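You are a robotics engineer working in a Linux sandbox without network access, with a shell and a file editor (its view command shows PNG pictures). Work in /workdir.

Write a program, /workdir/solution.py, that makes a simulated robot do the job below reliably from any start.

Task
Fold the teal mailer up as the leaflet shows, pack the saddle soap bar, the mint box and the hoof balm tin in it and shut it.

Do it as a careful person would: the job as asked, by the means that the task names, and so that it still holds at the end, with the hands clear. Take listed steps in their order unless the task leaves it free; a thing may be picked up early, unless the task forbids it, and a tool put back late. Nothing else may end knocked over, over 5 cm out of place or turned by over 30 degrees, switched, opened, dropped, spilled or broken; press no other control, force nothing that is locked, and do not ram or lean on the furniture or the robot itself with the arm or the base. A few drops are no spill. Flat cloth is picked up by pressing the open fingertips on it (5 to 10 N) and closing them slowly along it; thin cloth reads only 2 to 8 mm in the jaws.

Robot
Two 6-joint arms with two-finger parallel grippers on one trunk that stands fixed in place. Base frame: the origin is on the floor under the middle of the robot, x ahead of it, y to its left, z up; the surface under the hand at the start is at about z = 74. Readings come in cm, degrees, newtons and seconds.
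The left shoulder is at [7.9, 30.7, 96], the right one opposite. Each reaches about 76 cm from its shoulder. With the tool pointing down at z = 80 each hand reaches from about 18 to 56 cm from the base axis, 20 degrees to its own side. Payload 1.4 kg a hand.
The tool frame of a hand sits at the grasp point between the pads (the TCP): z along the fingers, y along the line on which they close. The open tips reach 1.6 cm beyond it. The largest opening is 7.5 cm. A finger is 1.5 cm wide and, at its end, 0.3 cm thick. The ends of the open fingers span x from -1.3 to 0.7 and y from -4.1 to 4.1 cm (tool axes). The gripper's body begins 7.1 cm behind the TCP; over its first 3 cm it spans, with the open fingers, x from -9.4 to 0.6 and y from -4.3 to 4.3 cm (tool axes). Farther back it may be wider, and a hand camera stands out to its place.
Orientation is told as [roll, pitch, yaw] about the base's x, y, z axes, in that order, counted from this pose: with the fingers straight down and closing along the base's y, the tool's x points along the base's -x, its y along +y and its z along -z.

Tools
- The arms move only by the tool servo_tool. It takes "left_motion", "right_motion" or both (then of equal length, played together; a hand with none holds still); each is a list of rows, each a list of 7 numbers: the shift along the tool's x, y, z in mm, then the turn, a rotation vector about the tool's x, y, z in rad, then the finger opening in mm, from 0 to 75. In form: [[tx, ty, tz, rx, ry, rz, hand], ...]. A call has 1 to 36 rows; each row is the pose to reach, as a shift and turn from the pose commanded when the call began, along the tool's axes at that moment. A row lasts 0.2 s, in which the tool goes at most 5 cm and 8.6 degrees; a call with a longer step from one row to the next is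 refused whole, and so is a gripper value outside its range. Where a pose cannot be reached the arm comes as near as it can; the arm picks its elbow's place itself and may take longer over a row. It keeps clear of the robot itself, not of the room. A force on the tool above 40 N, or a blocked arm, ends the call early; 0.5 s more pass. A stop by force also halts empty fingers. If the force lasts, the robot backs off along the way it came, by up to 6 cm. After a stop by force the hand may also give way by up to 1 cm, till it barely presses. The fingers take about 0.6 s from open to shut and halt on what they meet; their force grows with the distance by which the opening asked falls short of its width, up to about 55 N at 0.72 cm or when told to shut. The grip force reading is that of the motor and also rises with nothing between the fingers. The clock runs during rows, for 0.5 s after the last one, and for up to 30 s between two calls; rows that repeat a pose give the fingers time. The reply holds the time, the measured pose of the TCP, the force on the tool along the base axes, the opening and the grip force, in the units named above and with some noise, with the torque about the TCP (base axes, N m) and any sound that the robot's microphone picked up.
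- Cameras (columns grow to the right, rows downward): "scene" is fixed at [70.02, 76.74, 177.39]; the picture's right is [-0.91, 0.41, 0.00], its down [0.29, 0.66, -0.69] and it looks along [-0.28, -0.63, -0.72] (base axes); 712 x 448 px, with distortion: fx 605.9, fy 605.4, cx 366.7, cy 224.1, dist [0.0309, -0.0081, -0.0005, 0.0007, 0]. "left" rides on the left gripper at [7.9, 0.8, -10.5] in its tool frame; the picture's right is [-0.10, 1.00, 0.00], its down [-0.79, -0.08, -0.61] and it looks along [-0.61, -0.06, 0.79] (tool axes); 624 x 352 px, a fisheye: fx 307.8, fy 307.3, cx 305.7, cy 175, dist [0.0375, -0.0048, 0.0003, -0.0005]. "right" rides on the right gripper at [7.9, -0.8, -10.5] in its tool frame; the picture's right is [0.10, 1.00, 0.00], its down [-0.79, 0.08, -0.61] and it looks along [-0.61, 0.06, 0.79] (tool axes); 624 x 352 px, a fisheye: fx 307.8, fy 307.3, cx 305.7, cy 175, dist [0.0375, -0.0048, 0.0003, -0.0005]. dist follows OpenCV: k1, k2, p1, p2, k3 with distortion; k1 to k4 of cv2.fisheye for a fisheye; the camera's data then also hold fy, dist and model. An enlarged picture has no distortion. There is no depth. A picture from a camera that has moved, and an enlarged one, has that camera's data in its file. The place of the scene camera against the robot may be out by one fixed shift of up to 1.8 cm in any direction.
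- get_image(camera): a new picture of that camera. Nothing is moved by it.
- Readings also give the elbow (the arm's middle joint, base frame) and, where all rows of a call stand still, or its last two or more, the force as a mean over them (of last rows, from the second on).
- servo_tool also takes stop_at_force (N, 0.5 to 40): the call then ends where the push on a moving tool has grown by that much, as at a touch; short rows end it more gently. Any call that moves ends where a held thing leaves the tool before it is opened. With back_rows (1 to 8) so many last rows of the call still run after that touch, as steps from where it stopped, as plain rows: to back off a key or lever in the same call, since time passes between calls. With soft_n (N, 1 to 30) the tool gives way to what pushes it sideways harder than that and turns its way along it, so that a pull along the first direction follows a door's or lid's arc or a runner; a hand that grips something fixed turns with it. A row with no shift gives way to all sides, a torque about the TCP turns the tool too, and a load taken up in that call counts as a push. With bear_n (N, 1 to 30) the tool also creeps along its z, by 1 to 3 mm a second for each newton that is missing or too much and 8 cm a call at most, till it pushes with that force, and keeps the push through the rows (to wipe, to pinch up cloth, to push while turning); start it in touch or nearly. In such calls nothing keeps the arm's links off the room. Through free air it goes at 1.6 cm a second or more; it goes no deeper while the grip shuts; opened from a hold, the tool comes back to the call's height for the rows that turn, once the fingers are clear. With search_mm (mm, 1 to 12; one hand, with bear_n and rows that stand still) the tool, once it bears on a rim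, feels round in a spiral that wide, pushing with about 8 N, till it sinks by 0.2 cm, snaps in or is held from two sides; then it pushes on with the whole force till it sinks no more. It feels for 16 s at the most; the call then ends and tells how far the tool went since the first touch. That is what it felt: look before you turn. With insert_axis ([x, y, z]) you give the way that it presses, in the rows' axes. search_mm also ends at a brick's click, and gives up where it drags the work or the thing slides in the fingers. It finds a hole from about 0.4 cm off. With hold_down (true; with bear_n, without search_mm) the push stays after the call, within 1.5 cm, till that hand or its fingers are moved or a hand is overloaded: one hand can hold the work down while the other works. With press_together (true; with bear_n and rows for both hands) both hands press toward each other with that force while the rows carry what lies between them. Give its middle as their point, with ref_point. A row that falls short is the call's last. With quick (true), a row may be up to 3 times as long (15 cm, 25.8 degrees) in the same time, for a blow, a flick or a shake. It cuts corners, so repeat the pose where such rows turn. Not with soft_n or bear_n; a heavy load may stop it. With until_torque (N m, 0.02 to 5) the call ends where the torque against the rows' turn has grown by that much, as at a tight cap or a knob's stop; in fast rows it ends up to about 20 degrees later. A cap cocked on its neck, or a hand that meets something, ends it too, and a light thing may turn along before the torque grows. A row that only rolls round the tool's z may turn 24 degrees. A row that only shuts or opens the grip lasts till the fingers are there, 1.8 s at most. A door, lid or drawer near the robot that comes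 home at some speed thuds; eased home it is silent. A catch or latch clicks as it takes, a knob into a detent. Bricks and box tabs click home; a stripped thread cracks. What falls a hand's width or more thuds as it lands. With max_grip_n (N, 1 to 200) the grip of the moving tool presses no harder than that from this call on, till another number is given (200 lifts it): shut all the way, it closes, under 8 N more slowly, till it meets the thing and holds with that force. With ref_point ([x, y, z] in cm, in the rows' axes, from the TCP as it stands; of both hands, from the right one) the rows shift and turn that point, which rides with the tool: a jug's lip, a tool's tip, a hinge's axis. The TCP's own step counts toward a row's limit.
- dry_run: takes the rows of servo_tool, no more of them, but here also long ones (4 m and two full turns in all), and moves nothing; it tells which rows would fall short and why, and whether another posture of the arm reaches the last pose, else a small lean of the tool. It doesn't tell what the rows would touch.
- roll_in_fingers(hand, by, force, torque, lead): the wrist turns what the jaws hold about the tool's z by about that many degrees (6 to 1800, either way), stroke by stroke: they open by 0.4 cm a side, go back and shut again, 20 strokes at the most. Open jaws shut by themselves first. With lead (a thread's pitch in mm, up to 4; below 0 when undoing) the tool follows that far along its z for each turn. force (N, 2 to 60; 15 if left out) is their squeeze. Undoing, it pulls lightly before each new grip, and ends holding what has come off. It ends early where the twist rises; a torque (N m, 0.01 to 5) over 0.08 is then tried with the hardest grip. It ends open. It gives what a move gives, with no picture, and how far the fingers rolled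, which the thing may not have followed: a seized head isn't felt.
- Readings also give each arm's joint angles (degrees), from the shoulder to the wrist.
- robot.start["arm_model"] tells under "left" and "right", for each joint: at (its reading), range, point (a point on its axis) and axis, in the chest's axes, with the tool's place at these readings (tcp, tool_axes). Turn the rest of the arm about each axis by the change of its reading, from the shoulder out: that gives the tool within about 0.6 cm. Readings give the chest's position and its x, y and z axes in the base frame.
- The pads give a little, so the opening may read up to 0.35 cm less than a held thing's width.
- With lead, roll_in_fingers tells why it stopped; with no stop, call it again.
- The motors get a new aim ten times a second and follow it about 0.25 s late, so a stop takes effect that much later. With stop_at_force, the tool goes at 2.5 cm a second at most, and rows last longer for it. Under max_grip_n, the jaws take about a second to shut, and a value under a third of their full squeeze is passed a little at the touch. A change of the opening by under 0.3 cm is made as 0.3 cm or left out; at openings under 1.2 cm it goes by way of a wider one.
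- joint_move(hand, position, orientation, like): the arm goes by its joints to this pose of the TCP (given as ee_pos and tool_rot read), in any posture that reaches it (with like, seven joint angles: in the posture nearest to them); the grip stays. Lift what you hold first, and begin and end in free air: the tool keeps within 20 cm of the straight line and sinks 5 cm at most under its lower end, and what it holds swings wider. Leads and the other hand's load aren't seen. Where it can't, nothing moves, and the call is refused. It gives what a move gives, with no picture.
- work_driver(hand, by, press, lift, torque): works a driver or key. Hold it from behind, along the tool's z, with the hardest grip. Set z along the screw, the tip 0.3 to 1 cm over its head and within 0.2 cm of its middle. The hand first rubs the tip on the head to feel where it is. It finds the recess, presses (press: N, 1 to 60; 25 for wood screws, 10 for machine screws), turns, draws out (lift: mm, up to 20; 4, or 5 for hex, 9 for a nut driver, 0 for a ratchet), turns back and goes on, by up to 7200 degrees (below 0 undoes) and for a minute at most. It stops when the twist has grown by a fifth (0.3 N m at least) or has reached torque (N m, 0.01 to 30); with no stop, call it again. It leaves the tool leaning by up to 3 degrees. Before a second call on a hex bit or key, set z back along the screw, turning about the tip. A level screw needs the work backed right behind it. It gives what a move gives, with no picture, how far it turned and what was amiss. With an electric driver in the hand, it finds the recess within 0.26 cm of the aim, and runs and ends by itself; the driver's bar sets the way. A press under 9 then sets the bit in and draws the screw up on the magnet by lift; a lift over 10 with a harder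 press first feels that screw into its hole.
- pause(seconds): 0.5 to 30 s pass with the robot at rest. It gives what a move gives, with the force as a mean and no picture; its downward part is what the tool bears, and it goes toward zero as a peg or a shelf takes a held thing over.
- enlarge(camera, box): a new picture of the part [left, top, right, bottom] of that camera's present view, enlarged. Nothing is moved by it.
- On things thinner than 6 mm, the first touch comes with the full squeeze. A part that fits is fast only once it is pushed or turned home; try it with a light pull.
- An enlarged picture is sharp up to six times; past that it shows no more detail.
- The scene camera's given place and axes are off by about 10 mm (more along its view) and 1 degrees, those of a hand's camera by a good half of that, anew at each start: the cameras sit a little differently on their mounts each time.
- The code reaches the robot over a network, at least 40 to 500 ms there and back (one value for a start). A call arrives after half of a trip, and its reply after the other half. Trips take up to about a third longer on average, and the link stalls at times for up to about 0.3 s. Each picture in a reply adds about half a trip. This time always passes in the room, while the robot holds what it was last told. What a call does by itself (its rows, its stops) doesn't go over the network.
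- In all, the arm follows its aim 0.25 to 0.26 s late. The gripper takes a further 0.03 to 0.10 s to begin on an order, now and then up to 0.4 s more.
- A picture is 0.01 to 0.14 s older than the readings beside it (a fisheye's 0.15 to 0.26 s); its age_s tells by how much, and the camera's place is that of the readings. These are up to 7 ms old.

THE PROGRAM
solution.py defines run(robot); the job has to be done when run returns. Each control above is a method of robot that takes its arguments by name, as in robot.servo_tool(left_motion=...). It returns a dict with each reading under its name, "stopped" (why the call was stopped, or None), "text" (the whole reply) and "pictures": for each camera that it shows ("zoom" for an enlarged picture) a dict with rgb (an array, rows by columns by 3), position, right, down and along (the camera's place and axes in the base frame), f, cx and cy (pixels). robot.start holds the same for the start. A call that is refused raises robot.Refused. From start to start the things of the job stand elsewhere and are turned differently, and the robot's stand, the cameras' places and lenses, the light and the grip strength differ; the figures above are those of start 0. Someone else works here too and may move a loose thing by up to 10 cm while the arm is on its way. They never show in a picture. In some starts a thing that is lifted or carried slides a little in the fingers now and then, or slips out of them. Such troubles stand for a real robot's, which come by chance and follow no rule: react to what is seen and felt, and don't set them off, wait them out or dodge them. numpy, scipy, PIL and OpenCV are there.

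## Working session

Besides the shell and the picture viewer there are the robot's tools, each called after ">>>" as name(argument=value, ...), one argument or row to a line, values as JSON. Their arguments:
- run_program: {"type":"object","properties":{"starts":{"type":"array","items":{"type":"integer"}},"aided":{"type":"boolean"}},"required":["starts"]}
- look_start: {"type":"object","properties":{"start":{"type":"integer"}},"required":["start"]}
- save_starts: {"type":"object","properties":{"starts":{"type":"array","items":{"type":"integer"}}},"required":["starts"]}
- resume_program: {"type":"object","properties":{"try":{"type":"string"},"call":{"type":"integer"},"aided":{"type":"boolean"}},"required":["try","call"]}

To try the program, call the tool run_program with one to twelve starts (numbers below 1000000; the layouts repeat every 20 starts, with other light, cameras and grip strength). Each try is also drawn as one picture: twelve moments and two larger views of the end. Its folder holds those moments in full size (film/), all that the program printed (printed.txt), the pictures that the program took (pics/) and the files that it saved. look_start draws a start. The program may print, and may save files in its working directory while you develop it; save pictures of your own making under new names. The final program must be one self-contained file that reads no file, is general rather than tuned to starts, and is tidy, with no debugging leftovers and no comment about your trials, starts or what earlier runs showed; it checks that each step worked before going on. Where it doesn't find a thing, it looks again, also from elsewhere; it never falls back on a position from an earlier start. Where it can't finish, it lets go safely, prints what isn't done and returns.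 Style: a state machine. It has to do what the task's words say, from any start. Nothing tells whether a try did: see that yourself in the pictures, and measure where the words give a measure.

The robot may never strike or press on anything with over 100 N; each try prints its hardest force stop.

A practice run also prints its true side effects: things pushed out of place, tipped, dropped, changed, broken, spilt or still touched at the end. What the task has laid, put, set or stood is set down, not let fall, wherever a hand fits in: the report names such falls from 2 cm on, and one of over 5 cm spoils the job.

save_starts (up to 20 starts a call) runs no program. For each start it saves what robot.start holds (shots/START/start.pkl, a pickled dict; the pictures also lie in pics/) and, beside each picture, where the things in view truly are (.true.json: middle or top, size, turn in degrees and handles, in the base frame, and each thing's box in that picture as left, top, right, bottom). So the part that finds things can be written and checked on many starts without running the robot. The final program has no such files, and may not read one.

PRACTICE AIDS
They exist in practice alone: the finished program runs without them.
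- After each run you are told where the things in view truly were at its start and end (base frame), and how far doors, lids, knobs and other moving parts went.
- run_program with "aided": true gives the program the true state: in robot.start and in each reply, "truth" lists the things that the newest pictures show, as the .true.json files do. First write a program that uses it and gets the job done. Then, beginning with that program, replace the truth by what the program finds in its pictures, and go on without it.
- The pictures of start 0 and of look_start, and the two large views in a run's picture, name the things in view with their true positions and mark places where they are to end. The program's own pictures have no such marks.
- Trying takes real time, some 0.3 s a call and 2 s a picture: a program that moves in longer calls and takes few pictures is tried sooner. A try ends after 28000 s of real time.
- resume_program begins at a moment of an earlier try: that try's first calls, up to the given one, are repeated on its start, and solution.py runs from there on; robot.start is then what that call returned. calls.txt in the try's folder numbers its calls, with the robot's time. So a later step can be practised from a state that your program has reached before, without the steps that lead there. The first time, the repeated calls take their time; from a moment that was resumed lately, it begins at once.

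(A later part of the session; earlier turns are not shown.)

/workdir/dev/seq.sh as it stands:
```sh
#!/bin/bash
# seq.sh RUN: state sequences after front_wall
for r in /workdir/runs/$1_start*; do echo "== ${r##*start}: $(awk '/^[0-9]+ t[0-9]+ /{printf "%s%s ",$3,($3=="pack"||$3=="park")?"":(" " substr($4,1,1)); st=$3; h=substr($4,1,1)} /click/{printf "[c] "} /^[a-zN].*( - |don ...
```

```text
truly, at the start (base frame, cm): teal mailer middle [31.3, 6.3, 74.1], turned -56.0 degrees; saddle soap bar middle [34.2, 30.8, 74.9], turned 131.0 degrees; teal mailer inside top [31.7, 6.5, 74.3], turned -56.0 degrees; mint box middle [54.5, 30.1, 74.8], turned 165.0 degrees; hoof balm tin middle [41.6, -27.8, 74.9], turned -82.0 degrees; teal mailer right front ear middle [30.8, -7.6, 74.1], turned to -0.0 degrees (shut 90.0, open 0.0); teal mailer right outer wall middle [38.3, -4.1, 74.1], turned to -0.0 degrees (shut 90.0, open 0.0); teal mailer right wall top middle [40.2, -7.0, 74.1], turned to -0.0 degrees (shut 90.0, open 0.0); teal mailer right inner wall middle [42.1, -9.8, 74.1], turned to -0.0 degrees (shut 90.0, open 0.0); teal mailer front wall middle [24.5, 1.7, 74.1], turned to 0.0 degrees (shut 90.0, open 0.0); teal mailer left back ear middle [31.9, 20.2, 74.1], turned to 0.0 degrees (shut 90.0, open 0.0); teal mailer right back ear middle [44.4, 1.5, 74.1], turned to 0.0 degrees (shut 90.0, open 0.0); teal mailer left lid wing middle [39.2, 24.2, 74.1], turned to 0.0 degrees (shut 90.0, open 0.0); teal mailer left outer wall middle [24.4, 16.7, 74.1], turned to -0.0 degrees (shut 90.0, open 0.0); teal mailer left wall top middle [22.5, 19.6, 74.1], turned to -0.0 degrees (shut 90.0, open 0.0); teal mailer left inner wall middle [20.6, 22.4, 74.1], turned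 to -0.0 degrees (shut 90.0, open 0.0)
truly, at the end (base frame, cm): teal mailer right wall top middle [38.5, -9.4, 80.5], turned to 80.9 degrees (shut 90.0, open 0.0); teal mailer left wall top middle [38.7, 8.7, 80.5], turned to 81.0 degrees (shut 90.0, open 0.0); teal mailer right lid wing middle [38.7, -8.6, 77.9], turned to 89.7 degrees (shut 90.0, open 0.0); teal mailer right outer wall middle [38.5, -9.7, 77.3], turned to 89.6 degrees (shut 90.0, open 0.0); teal mailer right inner wall middle [38.5, -9.0, 77.5], turned to 98.4 degrees (shut 90.0, open 0.0); teal mailer left lid wing middle [38.9, 7.9, 77.9], turned to 89.4 degrees (shut 90.0, open 0.0); teal mailer left outer wall middle [38.7, 9.0, 77.3], turned to 89.6 degrees (shut 90.0, open 0.0); teal mailer left inner wall middle [38.7, 8.3, 77.5], turned to 98.3 degrees (shut 90.0, open 0.0); teal mailer lid middle [38.6, -0.4, 80.2], turned to 91.5 degrees (shut 90.0, open 0.0); teal mailer front wall middle [33.4, -0.3, 77.3], turned to 89.2 degrees (shut 90.0, open 0.0); mailer leaflet middle [73.5, 5.6, 87.3], turned -87.0 degrees
truly, parts that move: teal mailer right front ear turns from 90 (shut) to 0 (open) degrees: -0 at the start, -32.8 to 169.6 on the way, 89.5 at the end; teal mailer right outer wall turns from 90 (shut) to 0 (open) degrees: -0 at the start, -0.1 to 90.6 on the way, 89.6 at the end; teal mailer right wall top turns from 90 (shut) to 0 (open) degrees: -0 at the start, -0 to 95.2 on the way, 80.9 at the end; teal mailer right inner wall turns from 90 (shut) to 0 (open) degrees: -0 at the start, -0 to 110.2 on the way, 98.4 at the end; teal mailer front wall turns from 90 (shut) to 0 (open) degrees: 0 at the start, 0 to 148.2 on the way, 89.2 at the end; teal mailer left back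 ear turns from 90 (shut) to 0 (open) degrees: 0 at the start, -47.6 to 167.1 on the way, 89.5 at the end; teal mailer right back ear turns from 90 (shut) to 0 (open) degrees: 0 at the start, -47.6 to 155 on the way, 89.5 at the end; teal mailer left lid wing turns from 90 (shut) to 0 (open) degrees: 0 at the start, 0 to 170.8 on the way, 89.4 at the end

start 92: the program ran to its end; ended at 1219 s after 446 calls; force stops 0; side effects: none; picture: runs/133_start92/film.png
truly, at the start (base frame, cm): teal mailer middle [38.3, -12.6, 74.1], turned -62.0 degrees; saddle soap bar middle [57.2, 18.7, 74.9], turned -99.0 degrees; teal mailer inside top [38.7, -12.4, 74.3], turned -62.0 degrees; mint box middle [29.7, 22.5, 74.8], turned -146.0 degrees; hoof balm tin middle [38.4, -44.5, 74.9], turned 70.0 degrees; teal mailer front wall middle [31.0, -16.5, 74.1], turned to 0.0 degrees (shut 90.0, open 0.0); teal mailer right front ear middle [36.4, -26.3, 74.1], turned to -0.0 degrees (shut 90.0, open 0.0); teal mailer right outer wall middle [44.2, -23.6, 74.1], turned to -0.0 degrees (shut 90.0, open 0.0); teal mailer left inner wall middle [29.2, 4.5, 74.1], turned to -0.0 degrees (shut 90.0, open 0.0); teal mailer right wall top middle [45.9, -26.7, 74.1], turned to -0.0 degrees (shut 90.0, open 0.0); teal mailer left wall top middle [30.8, 1.5, 74.1], turned to -0.0 degrees (shut 90.0, open 0.0); teal mailer back wall middle [45.7, -8.6, 74.1], turned to -0.0 degrees (shut 90.0, open 0.0); teal mailer left front ear middle [25.8, -6.5, 74.1], turned to -0.0 degrees (shut 90.0, open 0.0); teal mailer right back ear middle [50.8, -18.6, 74.1], turned to 0.0 degrees (shut 90.0, open 0.0); teal mailer left outer wall middle [32.4, -1.6, 74.1],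 turned to -0.0 degrees (shut 90.0, open 0.0); teal mailer right inner wall middle [47.5, -29.7, 74.1], turned to -0.0 degrees (shut 90.0, open 0.0)
truly, at the end (base frame, cm): teal mailer right wall top middle [39.7, -8.9, 80.5], turned to 81.8 degrees (shut 90.0, open 0.0); teal mailer left wall top middle [39.6, 9.1, 80.5], turned to 80.9 degrees (shut 90.0, open 0.0); teal mailer right lid wing middle [39.8, -8.0, 77.9], turned to 91.1 degrees (shut 90.0, open 0.0); teal mailer right outer wall middle [39.7, -9.2, 77.3], turned to 89.6 degrees (shut 90.0, open 0.0); teal mailer right inner wall middle [39.7, -8.5, 77.5], turned to 97.5 degrees (shut 90.0, open 0.0); teal mailer left lid wing middle [39.7, 8.4, 77.9], turned to 89.1 degrees (shut 90.0, open 0.0); teal mailer left outer wall middle [39.6, 9.5, 77.3], turned to 89.6 degrees (shut 90.0, open 0.0); teal mailer left inner wall middle [39.6, 8.8, 77.5], turned to 98.3 degrees (shut 90.0, open 0.0); teal mailer lid middle [39.7, 0.1, 80.2], turned to 91.4 degrees (shut 90.0, open 0.0); teal mailer front wall middle [34.4, 0.1, 77.3], turned to 89.2 degrees (shut 90.0, open 0.0); mailer leaflet middle [77.9, -3.8, 87.3], turned -91.0 degrees
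truly, parts that move: teal mailer front wall turns from 90 (shut) to 0 (open) degrees: 0 at the start, 0 to 138.4 on the way, 89.2 at the end; teal mailer right front ear turns from 90 (shut) to 0 (open) degrees: -0 at the start, -7.3 to 164.7 on the way, 89.4 at the end; teal mailer right outer wall turns from 90 (shut) to 0 (open) degrees: -0 at the start, -0 to 90.6 on the way, 89.6 at the end; teal mailer left inner wall turns from 90 (shut) to 0 (open) degrees: -0 at the start, -0 to 104.6 on the way, 98.3 at the end; teal mailer right wall top turns from 90 (shut) to 0 (open) degrees: -0 at the start, -0 to 93.8 on the way, 81.8 at the end; teal mailer left wall top turns from 90 (shut) to 0 (open) degrees: -0 at the start, -0 to 99.3 on the way, 80.9 at the end; teal mailer back wall turns from 90 (shut) to 0 (open) degrees: -0 at the start, -0.2 to 154.7 on the way, 91.2 at the end; teal mailer left front ear turns from 90 (shut) to 0 (open) degrees: -0 at the start, -7.3 to 169 on the way, 89.5 at the end

start 93: the program ran to its end; ended at 1386 s after 472 calls; force stops 0; side effects: none; picture: runs/133_start93/film.png
truly, at the start (base frame, cm): teal mailer middle [46.1, -6.3, 74.1], turned -85.0 degrees; saddle soap bar middle [61.1, 27.3, 74.9], turned 45.0 degrees; teal mailer inside top [46.5, -6.3, 74.3], turned -85.0 degrees; mint box middle [44.0, 29.5, 74.8], turned -121.0 degrees; hoof balm tin middle [54.3, -38.4, 74.9], turned 53.0 degrees; teal mailer front wall middle [37.9, -7.0, 74.1], turned to 0.0 degrees (shut 90.0, open 0.0); teal mailer right front ear middle [38.9, -18.2, 74.1], turned to -0.0 degrees (shut 90.0, open 0.0); teal mailer left front ear middle [37.0, 4.2, 74.1], turned to -0.0 degrees (shut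 90.0, open 0.0); teal mailer left inner wall middle [44.5, 13.0, 74.1], turned to -0.0 degrees (shut 90.0, open 0.0); teal mailer left wall top middle [44.7, 9.6, 74.1], turned to -0.0 degrees (shut 90.0, open 0.0); teal mailer left outer wall middle [45.0, 6.2, 74.1], turned to -0.0 degrees (shut 90.0, open 0.0); teal mailer right outer wall middle [47.1, -18.7, 74.1], turned to -0.0 degrees (shut 90.0, open 0.0); teal mailer right wall top middle [47.4, -22.2, 74.1], turned to -0.0 degrees (shut 90.0, open 0.0); teal mailer right inner wall middle [47.7, -25.6, 74.1], turned to -0.0 degrees (shut 90.0, open 0.0); teal mailer left back ear middle [53.3, 5.6, 74.1], turned to 0.0 degrees (shut 90.0, open 0.0); teal mailer back wall middle [54.4, -5.6, 74.1], turned to -0.0 degrees (shut 90.0, open 0.0)
truly, at the end (base frame, cm): teal mailer left wall top middle [41.2, 7.8, 80.5], turned to 80.7 degrees (shut 90.0, open 0.0); teal mailer right wall top middle [41.3, -10.3, 80.5], turned to 82.9 degrees (shut 90.0, open 0.0); teal mailer left lid wing middle [41.3, 6.9, 77.9], turned to 92.2 degrees (shut 90.0, open 0.0); teal mailer left outer wall middle [41.2, 8.1, 77.3], turned to 89.6 degrees (shut 90.0, open 0.0); teal mailer left inner wall middle [41.2, 7.4, 77.5], turned to 98.6 degrees (shut 90.0, open 0.0); teal mailer right lid wing middle [41.4, -9.4, 77.9], turned to 90.5 degrees (shut 90.0, open 0.0); teal mailer right outer wall middle [41.3, -10.6, 77.3], turned to 89.6 degrees (shut 90.0, open 0.0); teal mailer right inner wall middle [41.3, -9.9, 77.5], turned to 96.3 degrees (shut 90.0, open 0.0); teal mailer lid middle [41.3, -1.3, 80.2], turned to 91.4 degrees (shut 90.0, open 0.0); teal mailer front wall middle [36.0, -1.3, 77.3], turned to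 89.2 degrees (shut 90.0, open 0.0)
truly, parts that move: teal mailer front wall turns from 90 (shut) to 0 (open) degrees: 0 at the start, 0 to 150.1 on the way, 89.2 at the end; teal mailer right front ear turns from 90 (shut) to 0 (open) degrees: -0 at the start, -40.6 to 159.9 on the way, 89.5 at the end; teal mailer left front ear turns from 90 (shut) to 0 (open) degrees: -0 at the start, -40.6 to 166.9 on the way, 89.5 at the end; teal mailer left inner wall turns from 90 (shut) to 0 (open) degrees: -0 at the start, -0 to 106.2 on the way, 98.6 at the end; teal mailer left wall top turns from 90 (shut) to 0 (open) degrees: -0 at the start, -0 to 99.2 on the way, 80.7 at the end; teal mailer left outer wall turns from 90 (shut) to 0 (open) degrees: -0 at the start, -0 to 90.6 on the way, 89.6 at the end; teal mailer right outer wall turns from 90 (shut) to 0 (open) degrees: -0 at the start, -0 to 90.5 on the way, 89.6 at the end; teal mailer right wall top turns from 90 (shut) to 0 (open) degrees: -0 at the start, -0 to 90.5 on the way, 82.9 at the end

start 96: the program ran to its end; ended at 1436 s after 498 calls; force stops 0; side effects: none; picture: runs/133_start96/film.png
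truly, at the start (base frame, cm): teal mailer middle [29.5, 11.4, 74.1], turned -124.0 degrees; saddle soap bar middle [51.0, 24.5, 74.9], turned 101.0 degrees; teal mailer inside top [29.8, 11.2, 74.3], turned -124.0 degrees; mint box middle [41.8, 37.1, 74.8], turned -127.0 degrees; hoof balm tin middle [41.0, -31.8, 74.9], turned 4.0 degrees; teal mailer left front ear middle [29.0, 25.3, 74.1], turned to -0.0 degrees (shut 90.0, open 0.0); teal mailer right back ear middle [29.9, -2.5, 74.1], turned to 0.0 degrees (shut 90.0, open 0.0); teal mailer right wall top middle [20.5, -1.9, 74.1], turned to -0.0 degrees (shut 90.0, open 0.0); teal mailer right inner wall middle [18.6, -4.7, 74.1], turned to -0.0 degrees (shut 90.0, open 0.0); teal mailer right outer wall middle [22.5, 1.0, 74.1], turned to -0.0 degrees (shut 90.0, open 0.0); teal mailer left outer wall middle [36.4, 21.8, 74.1], turned to -0.0 degrees (shut 90.0, open 0.0); teal mailer left wall top middle [38.4, 24.7, 74.1], turned to -0.0 degrees (shut 90.0, open 0.0); teal mailer right lid wing middle [37.2, -6.5, 74.1], turned to 0.0 degrees (shut 90.0, open 0.0); teal mailer left inner wall middle [40.3, 27.5, 74.1], turned to -0.0 degrees (shut 90.0, open 0.0); teal mailer front wall middle [22.6, 16.0, 74.1], turned to 0.0 degrees (shut 90.0, open 0.0); teal mailer back wall middle [36.4, 6.7, 74.1], turned to -0.0 degrees (shut 90.0, open 0.0)
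truly, at the end (base frame, cm): teal mailer left wall top middle [36.7, 4.5, 80.4], turned to 91.1 degrees (shut 90.0, open 0.0); teal mailer right wall top middle [37.1, -13.5, 80.5], turned to 81.0 degrees (shut 90.0, open 0.0); teal mailer left lid wing middle [36.8, 3.6, 77.9], turned to 93.0 degrees (shut 90.0, open 0.0); teal mailer left outer wall middle [36.7, 4.8, 77.3], turned to 89.6 degrees (shut 90.0, open 0.0); teal mailer right lid wing middle [37.3, -12.7, 77.9], turned to 89.3 degrees (shut 90.0, open 0.0); teal mailer right outer wall middle [37.1, -13.9, 77.3], turned to 89.6 degrees (shut 90.0, open 0.0); teal mailer left inner wall middle [36.7, 4.1, 77.4], turned to 88.3 degrees (shut 90.0, open 0.0); teal mailer right inner wall middle [37.1, -13.2, 77.5], turned to 98.3 degrees (shut 90.0, open 0.0); teal mailer lid middle [36.9, -4.5, 80.2], turned to 91.4 degrees (shut 90.0, open 0.0); teal mailer front wall middle [31.7, -4.6, 77.3], turned to 89.2 degrees (shut 90.0, open 0.0); teal mailer back wall middle [42.0, -4.4, 77.3], turned to 91.2 degrees (shut 90.0, open 0.0); mailer leaflet middle [66.6, 2.9, 87.3], turned -92.0 degrees
truly, parts that move: teal mailer left front ear turns from 90 (shut) to 0 (open) degrees: -0 at the start, -32.3 to 171.9 on the way, 89.5 at the end; teal mailer right back ear turns from 90 (shut) to 0 (open) degrees: 0 at the start, -60.5 to 154.2 on the way, 89.5 at the end; teal mailer right wall top turns from 90 (shut) to 0 (open) degrees: -0 at the start, -0 to 99 on the way, 81 at the end; teal mailer right inner wall turns from 90 (shut) to 0 (open) degrees: -0 at the start, -0 to 100.2 on the way, 98.3 at the end; teal mailer right outer wall turns from 90 (shut) to 0 (open) degrees: -0 at the start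, -0 to 90.5 on the way, 89.6 at the end; teal mailer left outer wall turns from 90 (shut) to 0 (open) degrees: -0 at the start, -0 to 91 on the way, 89.6 at the end; teal mailer left wall top turns from 90 (shut) to 0 (open) degrees: -0 at the start, -0 to 95.9 on the way, 91.1 at the end; teal mailer right lid wing turns from 90 (shut) to 0 (open) degrees: 0 at the start, 0 to 172 on the way, 89.3 at the end

start 97: the program ran to its end; ended at 1250 s after 459 calls; force stops 0; side effects: none; picture: runs/133_start97/film.png
truly, at the start (base frame, cm): teal mailer middle [41.3, 3.2, 74.1], turned -95.0 degrees; saddle soap bar middle [66.3, 24.6, 74.9], turned -105.0 degrees; teal mailer inside top [41.7, 3.1, 74.3], turned -95.0 degrees; mint box middle [42.4, 34.7, 74.8], turned 145.0 degrees; hoof balm tin middle [41.2, -30.2, 74.9], turned -155.0 degrees; teal mailer right front ear middle [32.2, -7.3, 74.1], turned to -0.0 degrees (shut 90.0, open 0.0); teal mailer right outer wall middle [40.2, -9.3, 74.1], turned to -0.0 degrees (shut 90.0, open 0.0); teal mailer right wall top middle [39.9, -12.8, 74.1], turned to -0.0 degrees (shut 90.0, open 0.0); teal mailer right inner wall middle [39.6, -16.1, 74.1], turned to -0.0 degrees (shut 90.0, open 0.0); teal mailer front wall middle [33.1, 3.9, 74.1], turned to 0.0 degrees (shut 90.0, open 0.0); teal mailer left front ear middle [34.1, 15.1, 74.1], turned to -0.0 degrees (shut 90.0, open 0.0); teal mailer right back ear middle [48.5, -8.7, 74.1], turned to 0.0 degrees (shut 90.0, open 0.0); teal mailer left inner wall middle [43.0, 22.5, 74.1], turned to -0.0 degrees (shut 90.0, open 0.0); teal mailer left wall top middle [42.7, 19.1, 74.1], turned to -0.0 degrees (shut 90.0, open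 0.0); teal mailer left outer wall middle [42.4, 15.6, 74.1], turned to -0.0 degrees (shut 90.0, open 0.0); teal mailer back wall middle [49.6, 2.5, 74.1], turned to -0.0 degrees (shut 90.0, open 0.0)
truly, at the end (base frame, cm): teal mailer right wall top middle [40.5, -10.9, 80.5], turned to 80.3 degrees (shut 90.0, open 0.0); teal mailer left wall top middle [41.4, 7.1, 80.5], turned to 87.8 degrees (shut 90.0, open 0.0); teal mailer right outer wall middle [40.5, -11.2, 77.3], turned to 89.6 degrees (shut 90.0, open 0.0); teal mailer right inner wall middle [40.5, -10.5, 77.5], turned to 98.9 degrees (shut 90.0, open 0.0); teal mailer left lid wing middle [41.5, 6.3, 77.9], turned to 90.2 degrees (shut 90.0, open 0.0); teal mailer left outer wall middle [41.4, 7.5, 77.3], turned to 89.6 degrees (shut 90.0, open 0.0); teal mailer left inner wall middle [41.4, 6.8, 77.4], turned to 91.6 degrees (shut 90.0, open 0.0); teal mailer lid middle [41.0, -1.9, 80.2], turned to 91.4 degrees (shut 90.0, open 0.0); teal mailer front wall middle [35.7, -1.6, 77.3], turned to 89.2 degrees (shut 90.0, open 0.0); teal mailer back wall middle [46.0, -2.1, 77.3], turned to 91.2 degrees (shut 90.0, open 0.0)
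truly, parts that move: teal mailer right front ear turns from 90 (shut) to 0 (open) degrees: -0 at the start, -14.2 to 165.6 on the way, 89.5 at the end; teal mailer right outer wall turns from 90 (shut) to 0 (open) degrees: -0 at the start, -0 to 90.6 on the way, 89.6 at the end; teal mailer right wall top turns from 90 (shut) to 0 (open) degrees: -0 at the start, -0 to 99.1 on the way, 80.3 at the end; teal mailer right inner wall turns from 90 (shut) to 0 (open) degrees: -0 at the start, -0 to 106.3 on the way, 98.9 at the end; teal mailer front wall turns from 90 (shut) to 0 (open) degrees: 0 at the start, 0 to 141.8 on the way, 89.2 at the end; teal mailer left front ear turns from 90 (shut) to 0 (open) degrees: -0 at the start, -14.2 to 167.4 on the way, 89.4 at the end; teal mailer right back ear turns from 90 (shut) to 0 (open) degrees: 0 at the start, -69.2 to 154.9 on the way, 89.5 at the end; teal mailer left inner wall turns from 90 (shut) to 0 (open) degrees: -0 at the start, -0 to 108 on the way, 91.6 at the end

start 98: the program ran to its end; ended at 1242 s after 460 calls; force stops 0; side effects: none; picture: runs/133_start98/film.png
truly, at the start (base frame, cm): teal mailer middle [33.8, -4.7, 74.1], turned -107.0 degrees; saddle soap bar middle [42.0, 40.4, 74.9], turned -2.0 degrees; teal mailer inside top [34.2, -4.8, 74.3], turned -107.0 degrees; mint box middle [47.9, 28.2, 74.8], turned 167.0 degrees; hoof balm tin middle [42.9, -27.9, 74.9], turned 173.0 degrees; teal mailer right outer wall middle [30.2, -16.6, 74.1], turned to -0.0 degrees (shut 90.0, open 0.0); teal mailer front wall middle [25.9, -2.3, 74.1], turned to 0.0 degrees (shut 90.0, open 0.0); teal mailer back wall middle [41.8, -7.0, 74.1], turned to -0.0 degrees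 (shut 90.0, open 0.0); teal mailer right front ear middle [22.8, -13.1, 74.1], turned to -0.0 degrees (shut 90.0, open 0.0); teal mailer right back ear middle [38.4, -17.8, 74.1], turned to 0.0 degrees (shut 90.0, open 0.0); teal mailer right wall top middle [29.2, -20.0, 74.1], turned to -0.0 degrees (shut 90.0, open 0.0); teal mailer right inner wall middle [28.3, -23.2, 74.1], turned to -0.0 degrees (shut 90.0, open 0.0); teal mailer left outer wall middle [37.4, 7.3, 74.1], turned to -0.0 degrees (shut 90.0, open 0.0); teal mailer lid middle [49.6, -9.4, 74.1], turned to -0.0 degrees (shut 90.0, open 0.0); teal mailer left front ear middle [29.3, 8.5, 74.1], turned to -0.0 degrees (shut 90.0, open 0.0); teal mailer left back ear middle [44.9, 3.8, 74.1], turned to 0.0 degrees (shut 90.0, open 0.0)
truly, at the end (base frame, cm): teal mailer right wall top middle [40.5, -9.6, 80.5], turned to 89.8 degrees (shut 90.0, open 0.0); teal mailer left wall top middle [41.5, 8.4, 80.5], turned to 81.2 degrees (shut 90.0, open 0.0); teal mailer right lid wing middle [40.7, -8.7, 77.9], turned to 91.6 degrees (shut 90.0, open 0.0); teal mailer right outer wall middle [40.5, -10.0, 77.3], turned to 89.6 degrees (shut 90.0, open 0.0); teal mailer left lid wing middle [41.6, 7.6, 77.9], turned to 90.1 degrees (shut 90.0, open 0.0); teal mailer left outer wall middle [41.6, 8.7, 77.3], turned to 89.6 degrees (shut 90.0, open 0.0); teal mailer right inner wall middle [40.5, -9.2, 77.4], turned to 89.5 degrees (shut 90.0, open 0.0); teal mailer left inner wall middle [41.5, 8.0, 77.5], turned to 98.0 degrees (shut 90.0, open 0.0); teal mailer lid middle [41.1, -0.6, 80.2], turned to 91.4 degrees (shut 90.0, open 0.0); teal mailer front wall middle [35.8, -0.3, 77.3], turned to 89.2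 degrees (shut 90.0, open 0.0); teal mailer tuck flap middle [36.1, -0.3, 77.2], turned to 88.2 degrees (shut 90.0, open 0.0); teal mailer back wall middle [46.1, -0.9, 77.3], turned to 91.2 degrees (shut 90.0, open 0.0); mailer leaflet middle [73.8, -9.1, 87.3], turned -87.0 degrees
truly, parts that move: teal mailer right outer wall turns from 90 (shut) to 0 (open) degrees: -0 at the start, -0 to 90.7 on the way, 89.6 at the end; teal mailer front wall turns from 90 (shut) to 0 (open) degrees: 0 at the start, 0 to 150.3 on the way, 89.2 at the end; teal mailer back wall turns from 90 (shut) to 0 (open) degrees: -0 at the start, -0.2 to 156.7 on the way, 91.2 at the end; teal mailer right front ear turns from 90 (shut) to 0 (open) degrees: -0 at the start, -41 to 172 on the way, 89.5 at the end; teal mailer right back ear turns from 90 (shut) to 0 (open) degrees: 0 at the start, -63 to 154.7 on the way, 89.5 at the end; teal mailer right wall top turns from 90 (shut) to 0 (open) degrees: -0 at the start, -0 to 98.7 on the way, 89.8 at the end; teal mailer right inner wall turns from 90 (shut) to 0 (open) degrees: -0 at the start, -0 to 109.6 on the way, 89.5 at the end; teal mailer left outer wall turns from 90 (shut) to 0 (open) degrees: -0 at the start, -0 to 90.6 on the way, 89.6 at the end

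start 100: the program ran to its end; ended at 1370 s after 496 calls; force stops 0; side effects: none; picture: runs/133_start100/film.png
truly, at the start (base frame, cm): teal mailer middle [23.3, -9.7, 74.1], turned -127.0 degrees; saddle soap bar middle [62.7, 8.7, 74.9], turned -147.0 degrees; teal mailer inside top [23.6, -10.0, 74.3], turned -127.0 degrees; mint box middle [42.1, 12.4, 74.8], turned 122.0 degrees; hoof balm tin middle [26.0, -44.4, 74.9], turned 56.0 degrees; teal mailer right lid wing middle [30.1, -28.0, 74.1], turned to 0.0 degrees (shut 90.0, open 0.0); teal mailer right back ear middle [23.0, -23.6, 74.1], turned to 0.0 degrees (shut 90.0, open 0.0); teal mailer lid middle [36.4, -19.6, 74.1], turned to -0.0 degrees (shut 90.0, open 0.0); teal mailer back wall middle [29.9, -14.7, 74.1], turned to -0.0 degrees (shut 90.0, open 0.0); teal mailer tuck flap middle [42.6, -24.3, 74.1], turned to -0.0 degrees (shut 90.0, open 0.0); teal mailer right outer wall middle [15.8, -19.7, 74.1], turned to -0.0 degrees (shut 90.0, open 0.0); teal mailer right wall top middle [13.7, -22.4, 74.1], turned to -0.0 degrees (shut 90.0, open 0.0); teal mailer right inner wall middle [11.6, -25.2, 74.1], turned to -0.0 degrees (shut 90.0, open 0.0); teal mailer left lid wing middle [42.8, -11.3, 74.1], turned to 0.0 degrees (shut 90.0, open 0.0); teal mailer left back ear middle [36.6, -5.7, 74.1], turned to 0.0 degrees (shut 90.0, open 0.0); teal mailer front wall middle [16.7, -4.7, 74.1], turned to 0.0 degrees (shut 90.0, open 0.0)
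truly, at the end (base frame, cm): teal mailer right wall top middle [37.0, -3.6, 80.5], turned to 80.2 degrees (shut 90.0, open 0.0); teal mailer left wall top middle [36.3, 14.4, 80.5], turned to 84.0 degrees (shut 90.0, open 0.0); teal mailer left lid wing middle [36.5, 13.6, 77.9], turned to 89.5 degrees (shut 90.0, open 0.0); teal mailer right outer wall middle [37.0, -3.9, 77.3], turned to 89.6 degrees (shut 90.0, open 0.0); teal mailer left outer wall middle [36.3, 14.8, 77.3], turned to 89.6 degrees (shut 90.0, open 0.0); teal mailer right inner wall middle [36.9, -3.2, 77.5], turned to 99.1 degrees (shut 90.0, open 0.0); teal mailer left inner wall middle [36.3, 14.1, 77.5], turned to 95.3 degrees (shut 90.0, open 0.0); teal mailer lid middle [36.6, 5.4, 80.2], turned to 91.4 degrees (shut 90.0, open 0.0); teal mailer front wall middle [31.4, 5.2, 77.3], turned to 89.2 degrees (shut 90.0, open 0.0); teal mailer back wall middle [41.7, 5.6, 77.3], turned to 91.2 degrees (shut 90.0, open 0.0); mailer leaflet middle [58.2, -38.3, 87.3], turned -137.0 degrees
truly, parts that move: teal mailer right lid wing turns from 90 (shut) to 0 (open) degrees: 0 at the start, -0.3 to 160.1 on the way, 92.6 at the end; teal mailer right back ear turns from 90 (shut) to 0 (open) degrees: 0 at the start, -58.3 to 170.5 on the way, 89.5 at the end; teal mailer lid turns from 90 (shut) to 0 (open) degrees: -0 at the start, -80.5 to 91.5 on the way, 91.4 at the end; teal mailer back wall turns from 90 (shut) to 0 (open) degrees: -0 at the start, -0.3 to 155.1 on the way, 91.2 at the end; teal mailer tuck flap turns from 90 (shut) to 0 (open) degrees: -0 at the start, -0 to 136.7 on the way, 88.2 at the end; teal mailer right outer wall turns from 90 (shut) to 0 (open) degrees: -0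 at the start, -0 to 90.6 on the way, 89.6 at the end; teal mailer right wall top turns from 90 (shut) to 0 (open) degrees: -0 at the start, -0 to 99.3 on the way, 80.2 at the end; teal mailer right inner wall turns from 90 (shut) to 0 (open) degrees: -0 at the start, -0 to 108.9 on the way, 99.1 at the end

start 101: the program ran to its end; ended at 1234 s after 459 calls; force stops 0; side effects: none; picture: runs/133_start101/film.png
truly, at the start (base frame, cm): teal mailer middle [22.1, -4.3, 74.1], turned -105.0 degrees; saddle soap bar middle [38.5, 22.3, 74.9], turned -6.0 degrees; teal mailer inside top [22.5, -4.4, 74.3], turned -105.0 degrees; mint box middle [20.4, 25.9, 74.8], turned -141.0 degrees; hoof balm tin middle [37.0, -32.6, 74.9], turned 38.0 degrees; teal mailer back wall middle [30.2, -6.5, 74.1], turned to -0.0 degrees (shut 90.0, open 0.0); teal mailer right back ear middle [27.2, -17.3, 74.1], turned to 0.0 degrees (shut 90.0, open 0.0); teal mailer lid middle [38.0, -8.5, 74.1], turned to -0.0 degrees (shut 90.0, open 0.0); teal mailer right lid wing middle [35.4, -18.7, 74.1], turned to 0.0 degrees (shut 90.0, open 0.0); teal mailer right outer wall middle [19.0, -16.4, 74.1], turned to -0.0 degrees (shut 90.0, open 0.0); teal mailer tuck flap middle [45.6, -10.5, 74.1], turned to -0.0 degrees (shut 90.0, open 0.0); teal mailer right wall top middle [18.1, -19.8, 74.1], turned to -0.0 degrees (shut 90.0, open 0.0); teal mailer left wall top middle [26.2, 11.1, 74.1], turned to -0.0 degrees (shut 90.0, open 0.0); teal mailer left back ear middle [32.9, 4.5, 74.1], turned to 0.0 degrees (shut 90.0, open 0.0); teal mailer left outer wall middle [25.3, 7.8, 74.1], turned to -0.0 degrees (shut 90.0, open 0.0); teal mailer left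 lid wing middle [40.7, 1.6, 74.1], turned to 0.0 degrees (shut 90.0, open 0.0)
truly, at the end (base frame, cm): teal mailer middle [39.4, -2.8, 74.1], turned -93.0 degrees; teal mailer right wall top middle [38.9, -11.8, 80.5], turned to 80.4 degrees (shut 90.0, open 0.0); teal mailer left wall top middle [39.9, 6.2, 80.5], turned to 81.7 degrees (shut 90.0, open 0.0); teal mailer right lid wing middle [39.1, -11.0, 77.9], turned to 89.6 degrees (shut 90.0, open 0.0); teal mailer right outer wall middle [38.9, -12.2, 77.3], turned to 89.6 degrees (shut 90.0, open 0.0); teal mailer left lid wing middle [40.0, 5.3, 77.9], turned to 91.6 degrees (shut 90.0, open 0.0); teal mailer right inner wall middle [39.0, -11.5, 77.5], turned to 98.8 degrees (shut 90.0, open 0.0); teal mailer left outer wall middle [39.9, 6.5, 77.3], turned to 89.6 degrees (shut 90.0, open 0.0); teal mailer left inner wall middle [39.8, 5.8, 77.5], turned to 97.6 degrees (shut 90.0, open 0.0); teal mailer lid middle [39.4, -2.8, 80.2], turned to 91.4 degrees (shut 90.0, open 0.0); teal mailer front wall middle [34.2, -2.6, 77.3], turned to 89.2 degrees (shut 90.0, open 0.0); teal mailer back wall middle [44.5, -3.1, 77.3], turned to 91.2 degrees (shut 90.0, open 0.0); mailer leaflet middle [68.8, -10.5, 87.3], turned -87.0 degrees
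truly, parts that move: teal mailer back wall turns from 90 (shut) to 0 (open) degrees: -0 at the start, -0.2 to 155.3 on the way, 91.2 at the end; teal mailer right back ear turns from 90 (shut) to 0 (open) degrees: 0 at the start, -58.8 to 152.7 on the way, 89.5 at the end; teal mailer lid turns from 90 (shut) to 0 (open) degrees: -0 at the start, -82.5 to 91.5 on the way, 91.4 at the end; teal mailer right lid wing turns from 90 (shut) to 0 (open) degrees: 0 at the start, 0 to 155.6 on the way, 89.6 at the end; teal mailer right outer wall turns from 90 (shut) to 0 (open) degrees: -0 at the start, -0.1 to 90.6 on the way, 89.6 at the end; teal mailer tuck flap turns from 90 (shut) to 0 (open) degrees: -0 at the start, -1.7 to 136.2 on the way, 88.2 at the end; teal mailer right wall top turns from 90 (shut) to 0 (open) degrees: -0 at the start, -0 to 92.4 on the way, 80.4 at the end; teal mailer left wall top turns from 90 (shut) to 0 (open) degrees: -0 at the start, -0 to 99 on the way, 81.7 at the end

start 103: the program ran to its end; ended at 1393 s after 487 calls; force stops 0; side effects: none; picture: runs/133_start103/film.png
truly, at the start (base frame, cm): teal mailer middle [25.2, 0.0, 74.1], turned -106.0 degrees; saddle soap bar middle [54.7, 31.5, 74.9], turned -75.0 degrees; teal mailer inside top [25.6, -0.2, 74.3], turned -106.0 degrees; mint box middle [48.2, 19.9, 74.8], turned 176.0 degrees; hoof balm tin middle [27.1, -41.9, 74.9], turned -137.0 degrees; teal mailer left inner wall middle [30.6, 18.6, 74.1], turned to -0.0 degrees (shut 90.0, open 0.0); teal mailer left wall top middle [29.6, 15.3, 74.1], turned to -0.0 degrees (shut 90.0, open 0.0); teal mailer left outer wall middle [28.7, 12.0, 74.1], turned to -0.0 degrees (shut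 90.0, open 0.0); teal mailer left back ear middle [36.2, 8.5, 74.1], turned to 0.0 degrees (shut 90.0, open 0.0); teal mailer right outer wall middle [21.7, -12.0, 74.1], turned to -0.0 degrees (shut 90.0, open 0.0); teal mailer right back ear middle [29.9, -13.1, 74.1], turned to 0.0 degrees (shut 90.0, open 0.0); teal mailer left lid wing middle [43.9, 5.5, 74.1], turned to 0.0 degrees (shut 90.0, open 0.0); teal mailer right wall top middle [20.7, -15.4, 74.1], turned to -0.0 degrees (shut 90.0, open 0.0); teal mailer right inner wall middle [19.8, -18.7, 74.1], turned to -0.0 degrees (shut 90.0, open 0.0); teal mailer left front ear middle [20.5, 13.0, 74.1], turned to -0.0 degrees (shut 90.0, open 0.0); teal mailer right front ear middle [14.2, -8.6, 74.1], turned to -0.0 degrees (shut 90.0, open 0.0)
truly, at the end (base frame, cm): teal mailer right wall top middle [37.8, -14.9, 80.5], turned to 81.8 degrees (shut 90.0, open 0.0); teal mailer left wall top middle [38.3, 3.2, 80.5], turned to 81.2 degrees (shut 90.0, open 0.0); teal mailer left lid wing middle [38.4, 2.3, 77.9], turned to 91.6 degrees (shut 90.0, open 0.0); teal mailer left outer wall middle [38.3, 3.5, 77.3], turned to 89.6 degrees (shut 90.0, open 0.0); teal mailer right outer wall middle [37.8, -15.2, 77.3], turned to 89.6 degrees (shut 90.0, open 0.0); teal mailer left inner wall middle [38.3, 2.8, 77.5], turned to 98.1 degrees (shut 90.0, open 0.0); teal mailer right inner wall middle [37.8, -14.5, 77.5], turned to 97.5 degrees (shut 90.0, open 0.0); teal mailer lid middle [38.1, -5.9, 80.2], turned to 91.4 degrees (shut 90.0, open 0.0); teal mailer front wall middle [32.8, -5.7, 77.3], turned to 89.2 degrees (shut 90.0, open 0.0); mailer leaflet middle [68.5, -1.3, 87.3], turned -89.0 degrees
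truly, parts that move: teal mailer left inner wall turns from 90 (shut) to 0 (open) degrees: -0 at the start, -0 to 106.4 on the way, 98.1 at the end; teal mailer left wall top turns from 90 (shut) to 0 (open) degrees: -0 at the start, -0.1 to 99.1 on the way, 81.2 at the end; teal mailer left outer wall turns from 90 (shut) to 0 (open) degrees: -0 at the start, -0 to 90.6 on the way, 89.6 at the end; teal mailer left back ear turns from 90 (shut) to 0 (open) degrees: 0 at the start, -59.7 to 166.7 on the way, 89.5 at the end; teal mailer right outer wall turns from 90 (shut) to 0 (open) degrees: -0 at the start, -0.1 to 90.6 on the way, 89.6 at the end; teal mailer right back ear turns from 90 (shut) to 0 (open) degrees: 0 at the start, -59.7 to 159.5 on the way, 89.5 at the end; teal mailer left lid wing turns from 90 (shut) to 0 (open) degrees: 0 at the start, -0.7 to 168.2 on the way, 91.6 at the end; teal mailer right wall top turns from 90 (shut) to 0 (open) degrees: -0 at the start, -0 to 98.4 on the way, 81.8 at the end
```

```bash
cd /workdir && dev/seq.sh 133
```

```text
== 100:  park park shift shift cal crease shift back front ears r (78,98,100) up (87) ears l (66,103,83) up (87) ears l (65,102,89) up (87) side l side l [c] side r [c] pack shift pack pack tuck (78,91) wing r (93) close 
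== 101:  park park shift cal crease shift back front ears l (77,100,99) up (87) shift ears r (65,102,90) up (87) side r [c] side l [c] shift pack pack pack tuck (76,92) wing l (92) shift close 
== 103:  park <stopped in row 3 (left hand): the held thing> look park shift cal crease shift back front ears l (78,98,98) up (87) ears r (66,106,82) up (87) ears r (67,105,96) up (87) side r [c] shift side l [c] pack pack pack tuck (80,97) wing l (99) sq l (93) sq r (91) close 
== 86:  park shift cal crease shift back front ears l (80,96,98) up (89) ears r (67,97,90) up (89) side r [c] shift side l lock l [c] pack pack pack tuck (79,90,7) shift wing r (87) wing r (102) sq r (92) close 
== 88:  park shift shift cal crease back shift front ears l (80,96,102) up (90) ears r (68,104,92) up (91) side r [c] shift side l [c] pack pack pack tuck (93,102,7) shift wing r (84) wing r (99) sq l (91) sq r (93) close press press press press <t done: press and what follows it.> 
== 89:  park shift shift cal crease back front ears l (80,94,102) up (89) ears r (67,102,92) up (90) side r [c] shift side l [c] pack pack pack tuck (75,90,7) wing r (85) wing r (102) sq r (91) close 
== 91:  park park shift shift cal crease shift back front ears l (73,101,99) up (85) ears r (64,102,91) up (85) side r shift lock r [c] side l [c] pack pack pack tuck (75,99,9) shift wing r (99) sq l (90) sq r (92) close 
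== 92:  park park shift shift cal crease back front ears l (76,100,99) up (85) ears r (64,99,94) shift up (86) side r [c] side l [c] pack pack shift pack tuck (76,88,4) wing r (93) close 
== 93:  park shift shift cal crease back front ears l (71,99,101) up (84) ears r (64,97,94) up (84) side r shift lock r [c] side l [c] pack shift pack pack tuck (72,101,3) wing r (83) wing r (103) sq l (93) sq r (92) close 
== 96:  park shift shift cal crease shift back front ears l (78,99,98) up (85) ears r (66,99,86) up (88) ears r (66,99,93) up (88) side r [c] shift side l shift side l [c] pack pack pack tuck (78,102) wing l (93) sq r (92) close 
== 97:  park park shift cal crease back shift front ears l (80,99,102) up (88) ears r (66,101,91) up (88) side r [c] shift side l lock l [c] pack pack pack tuck (71,95,4) wing r (92) sq l (90) close 
== 98:  park park shift shift cal crease shift back front ears l (79,99,100) up (87) ears r (65,107,92) up (87) side r lock r [c] side l [c] shift pack pack pack tuck (83,100,4) wing r (94) sq l (91) close 
```

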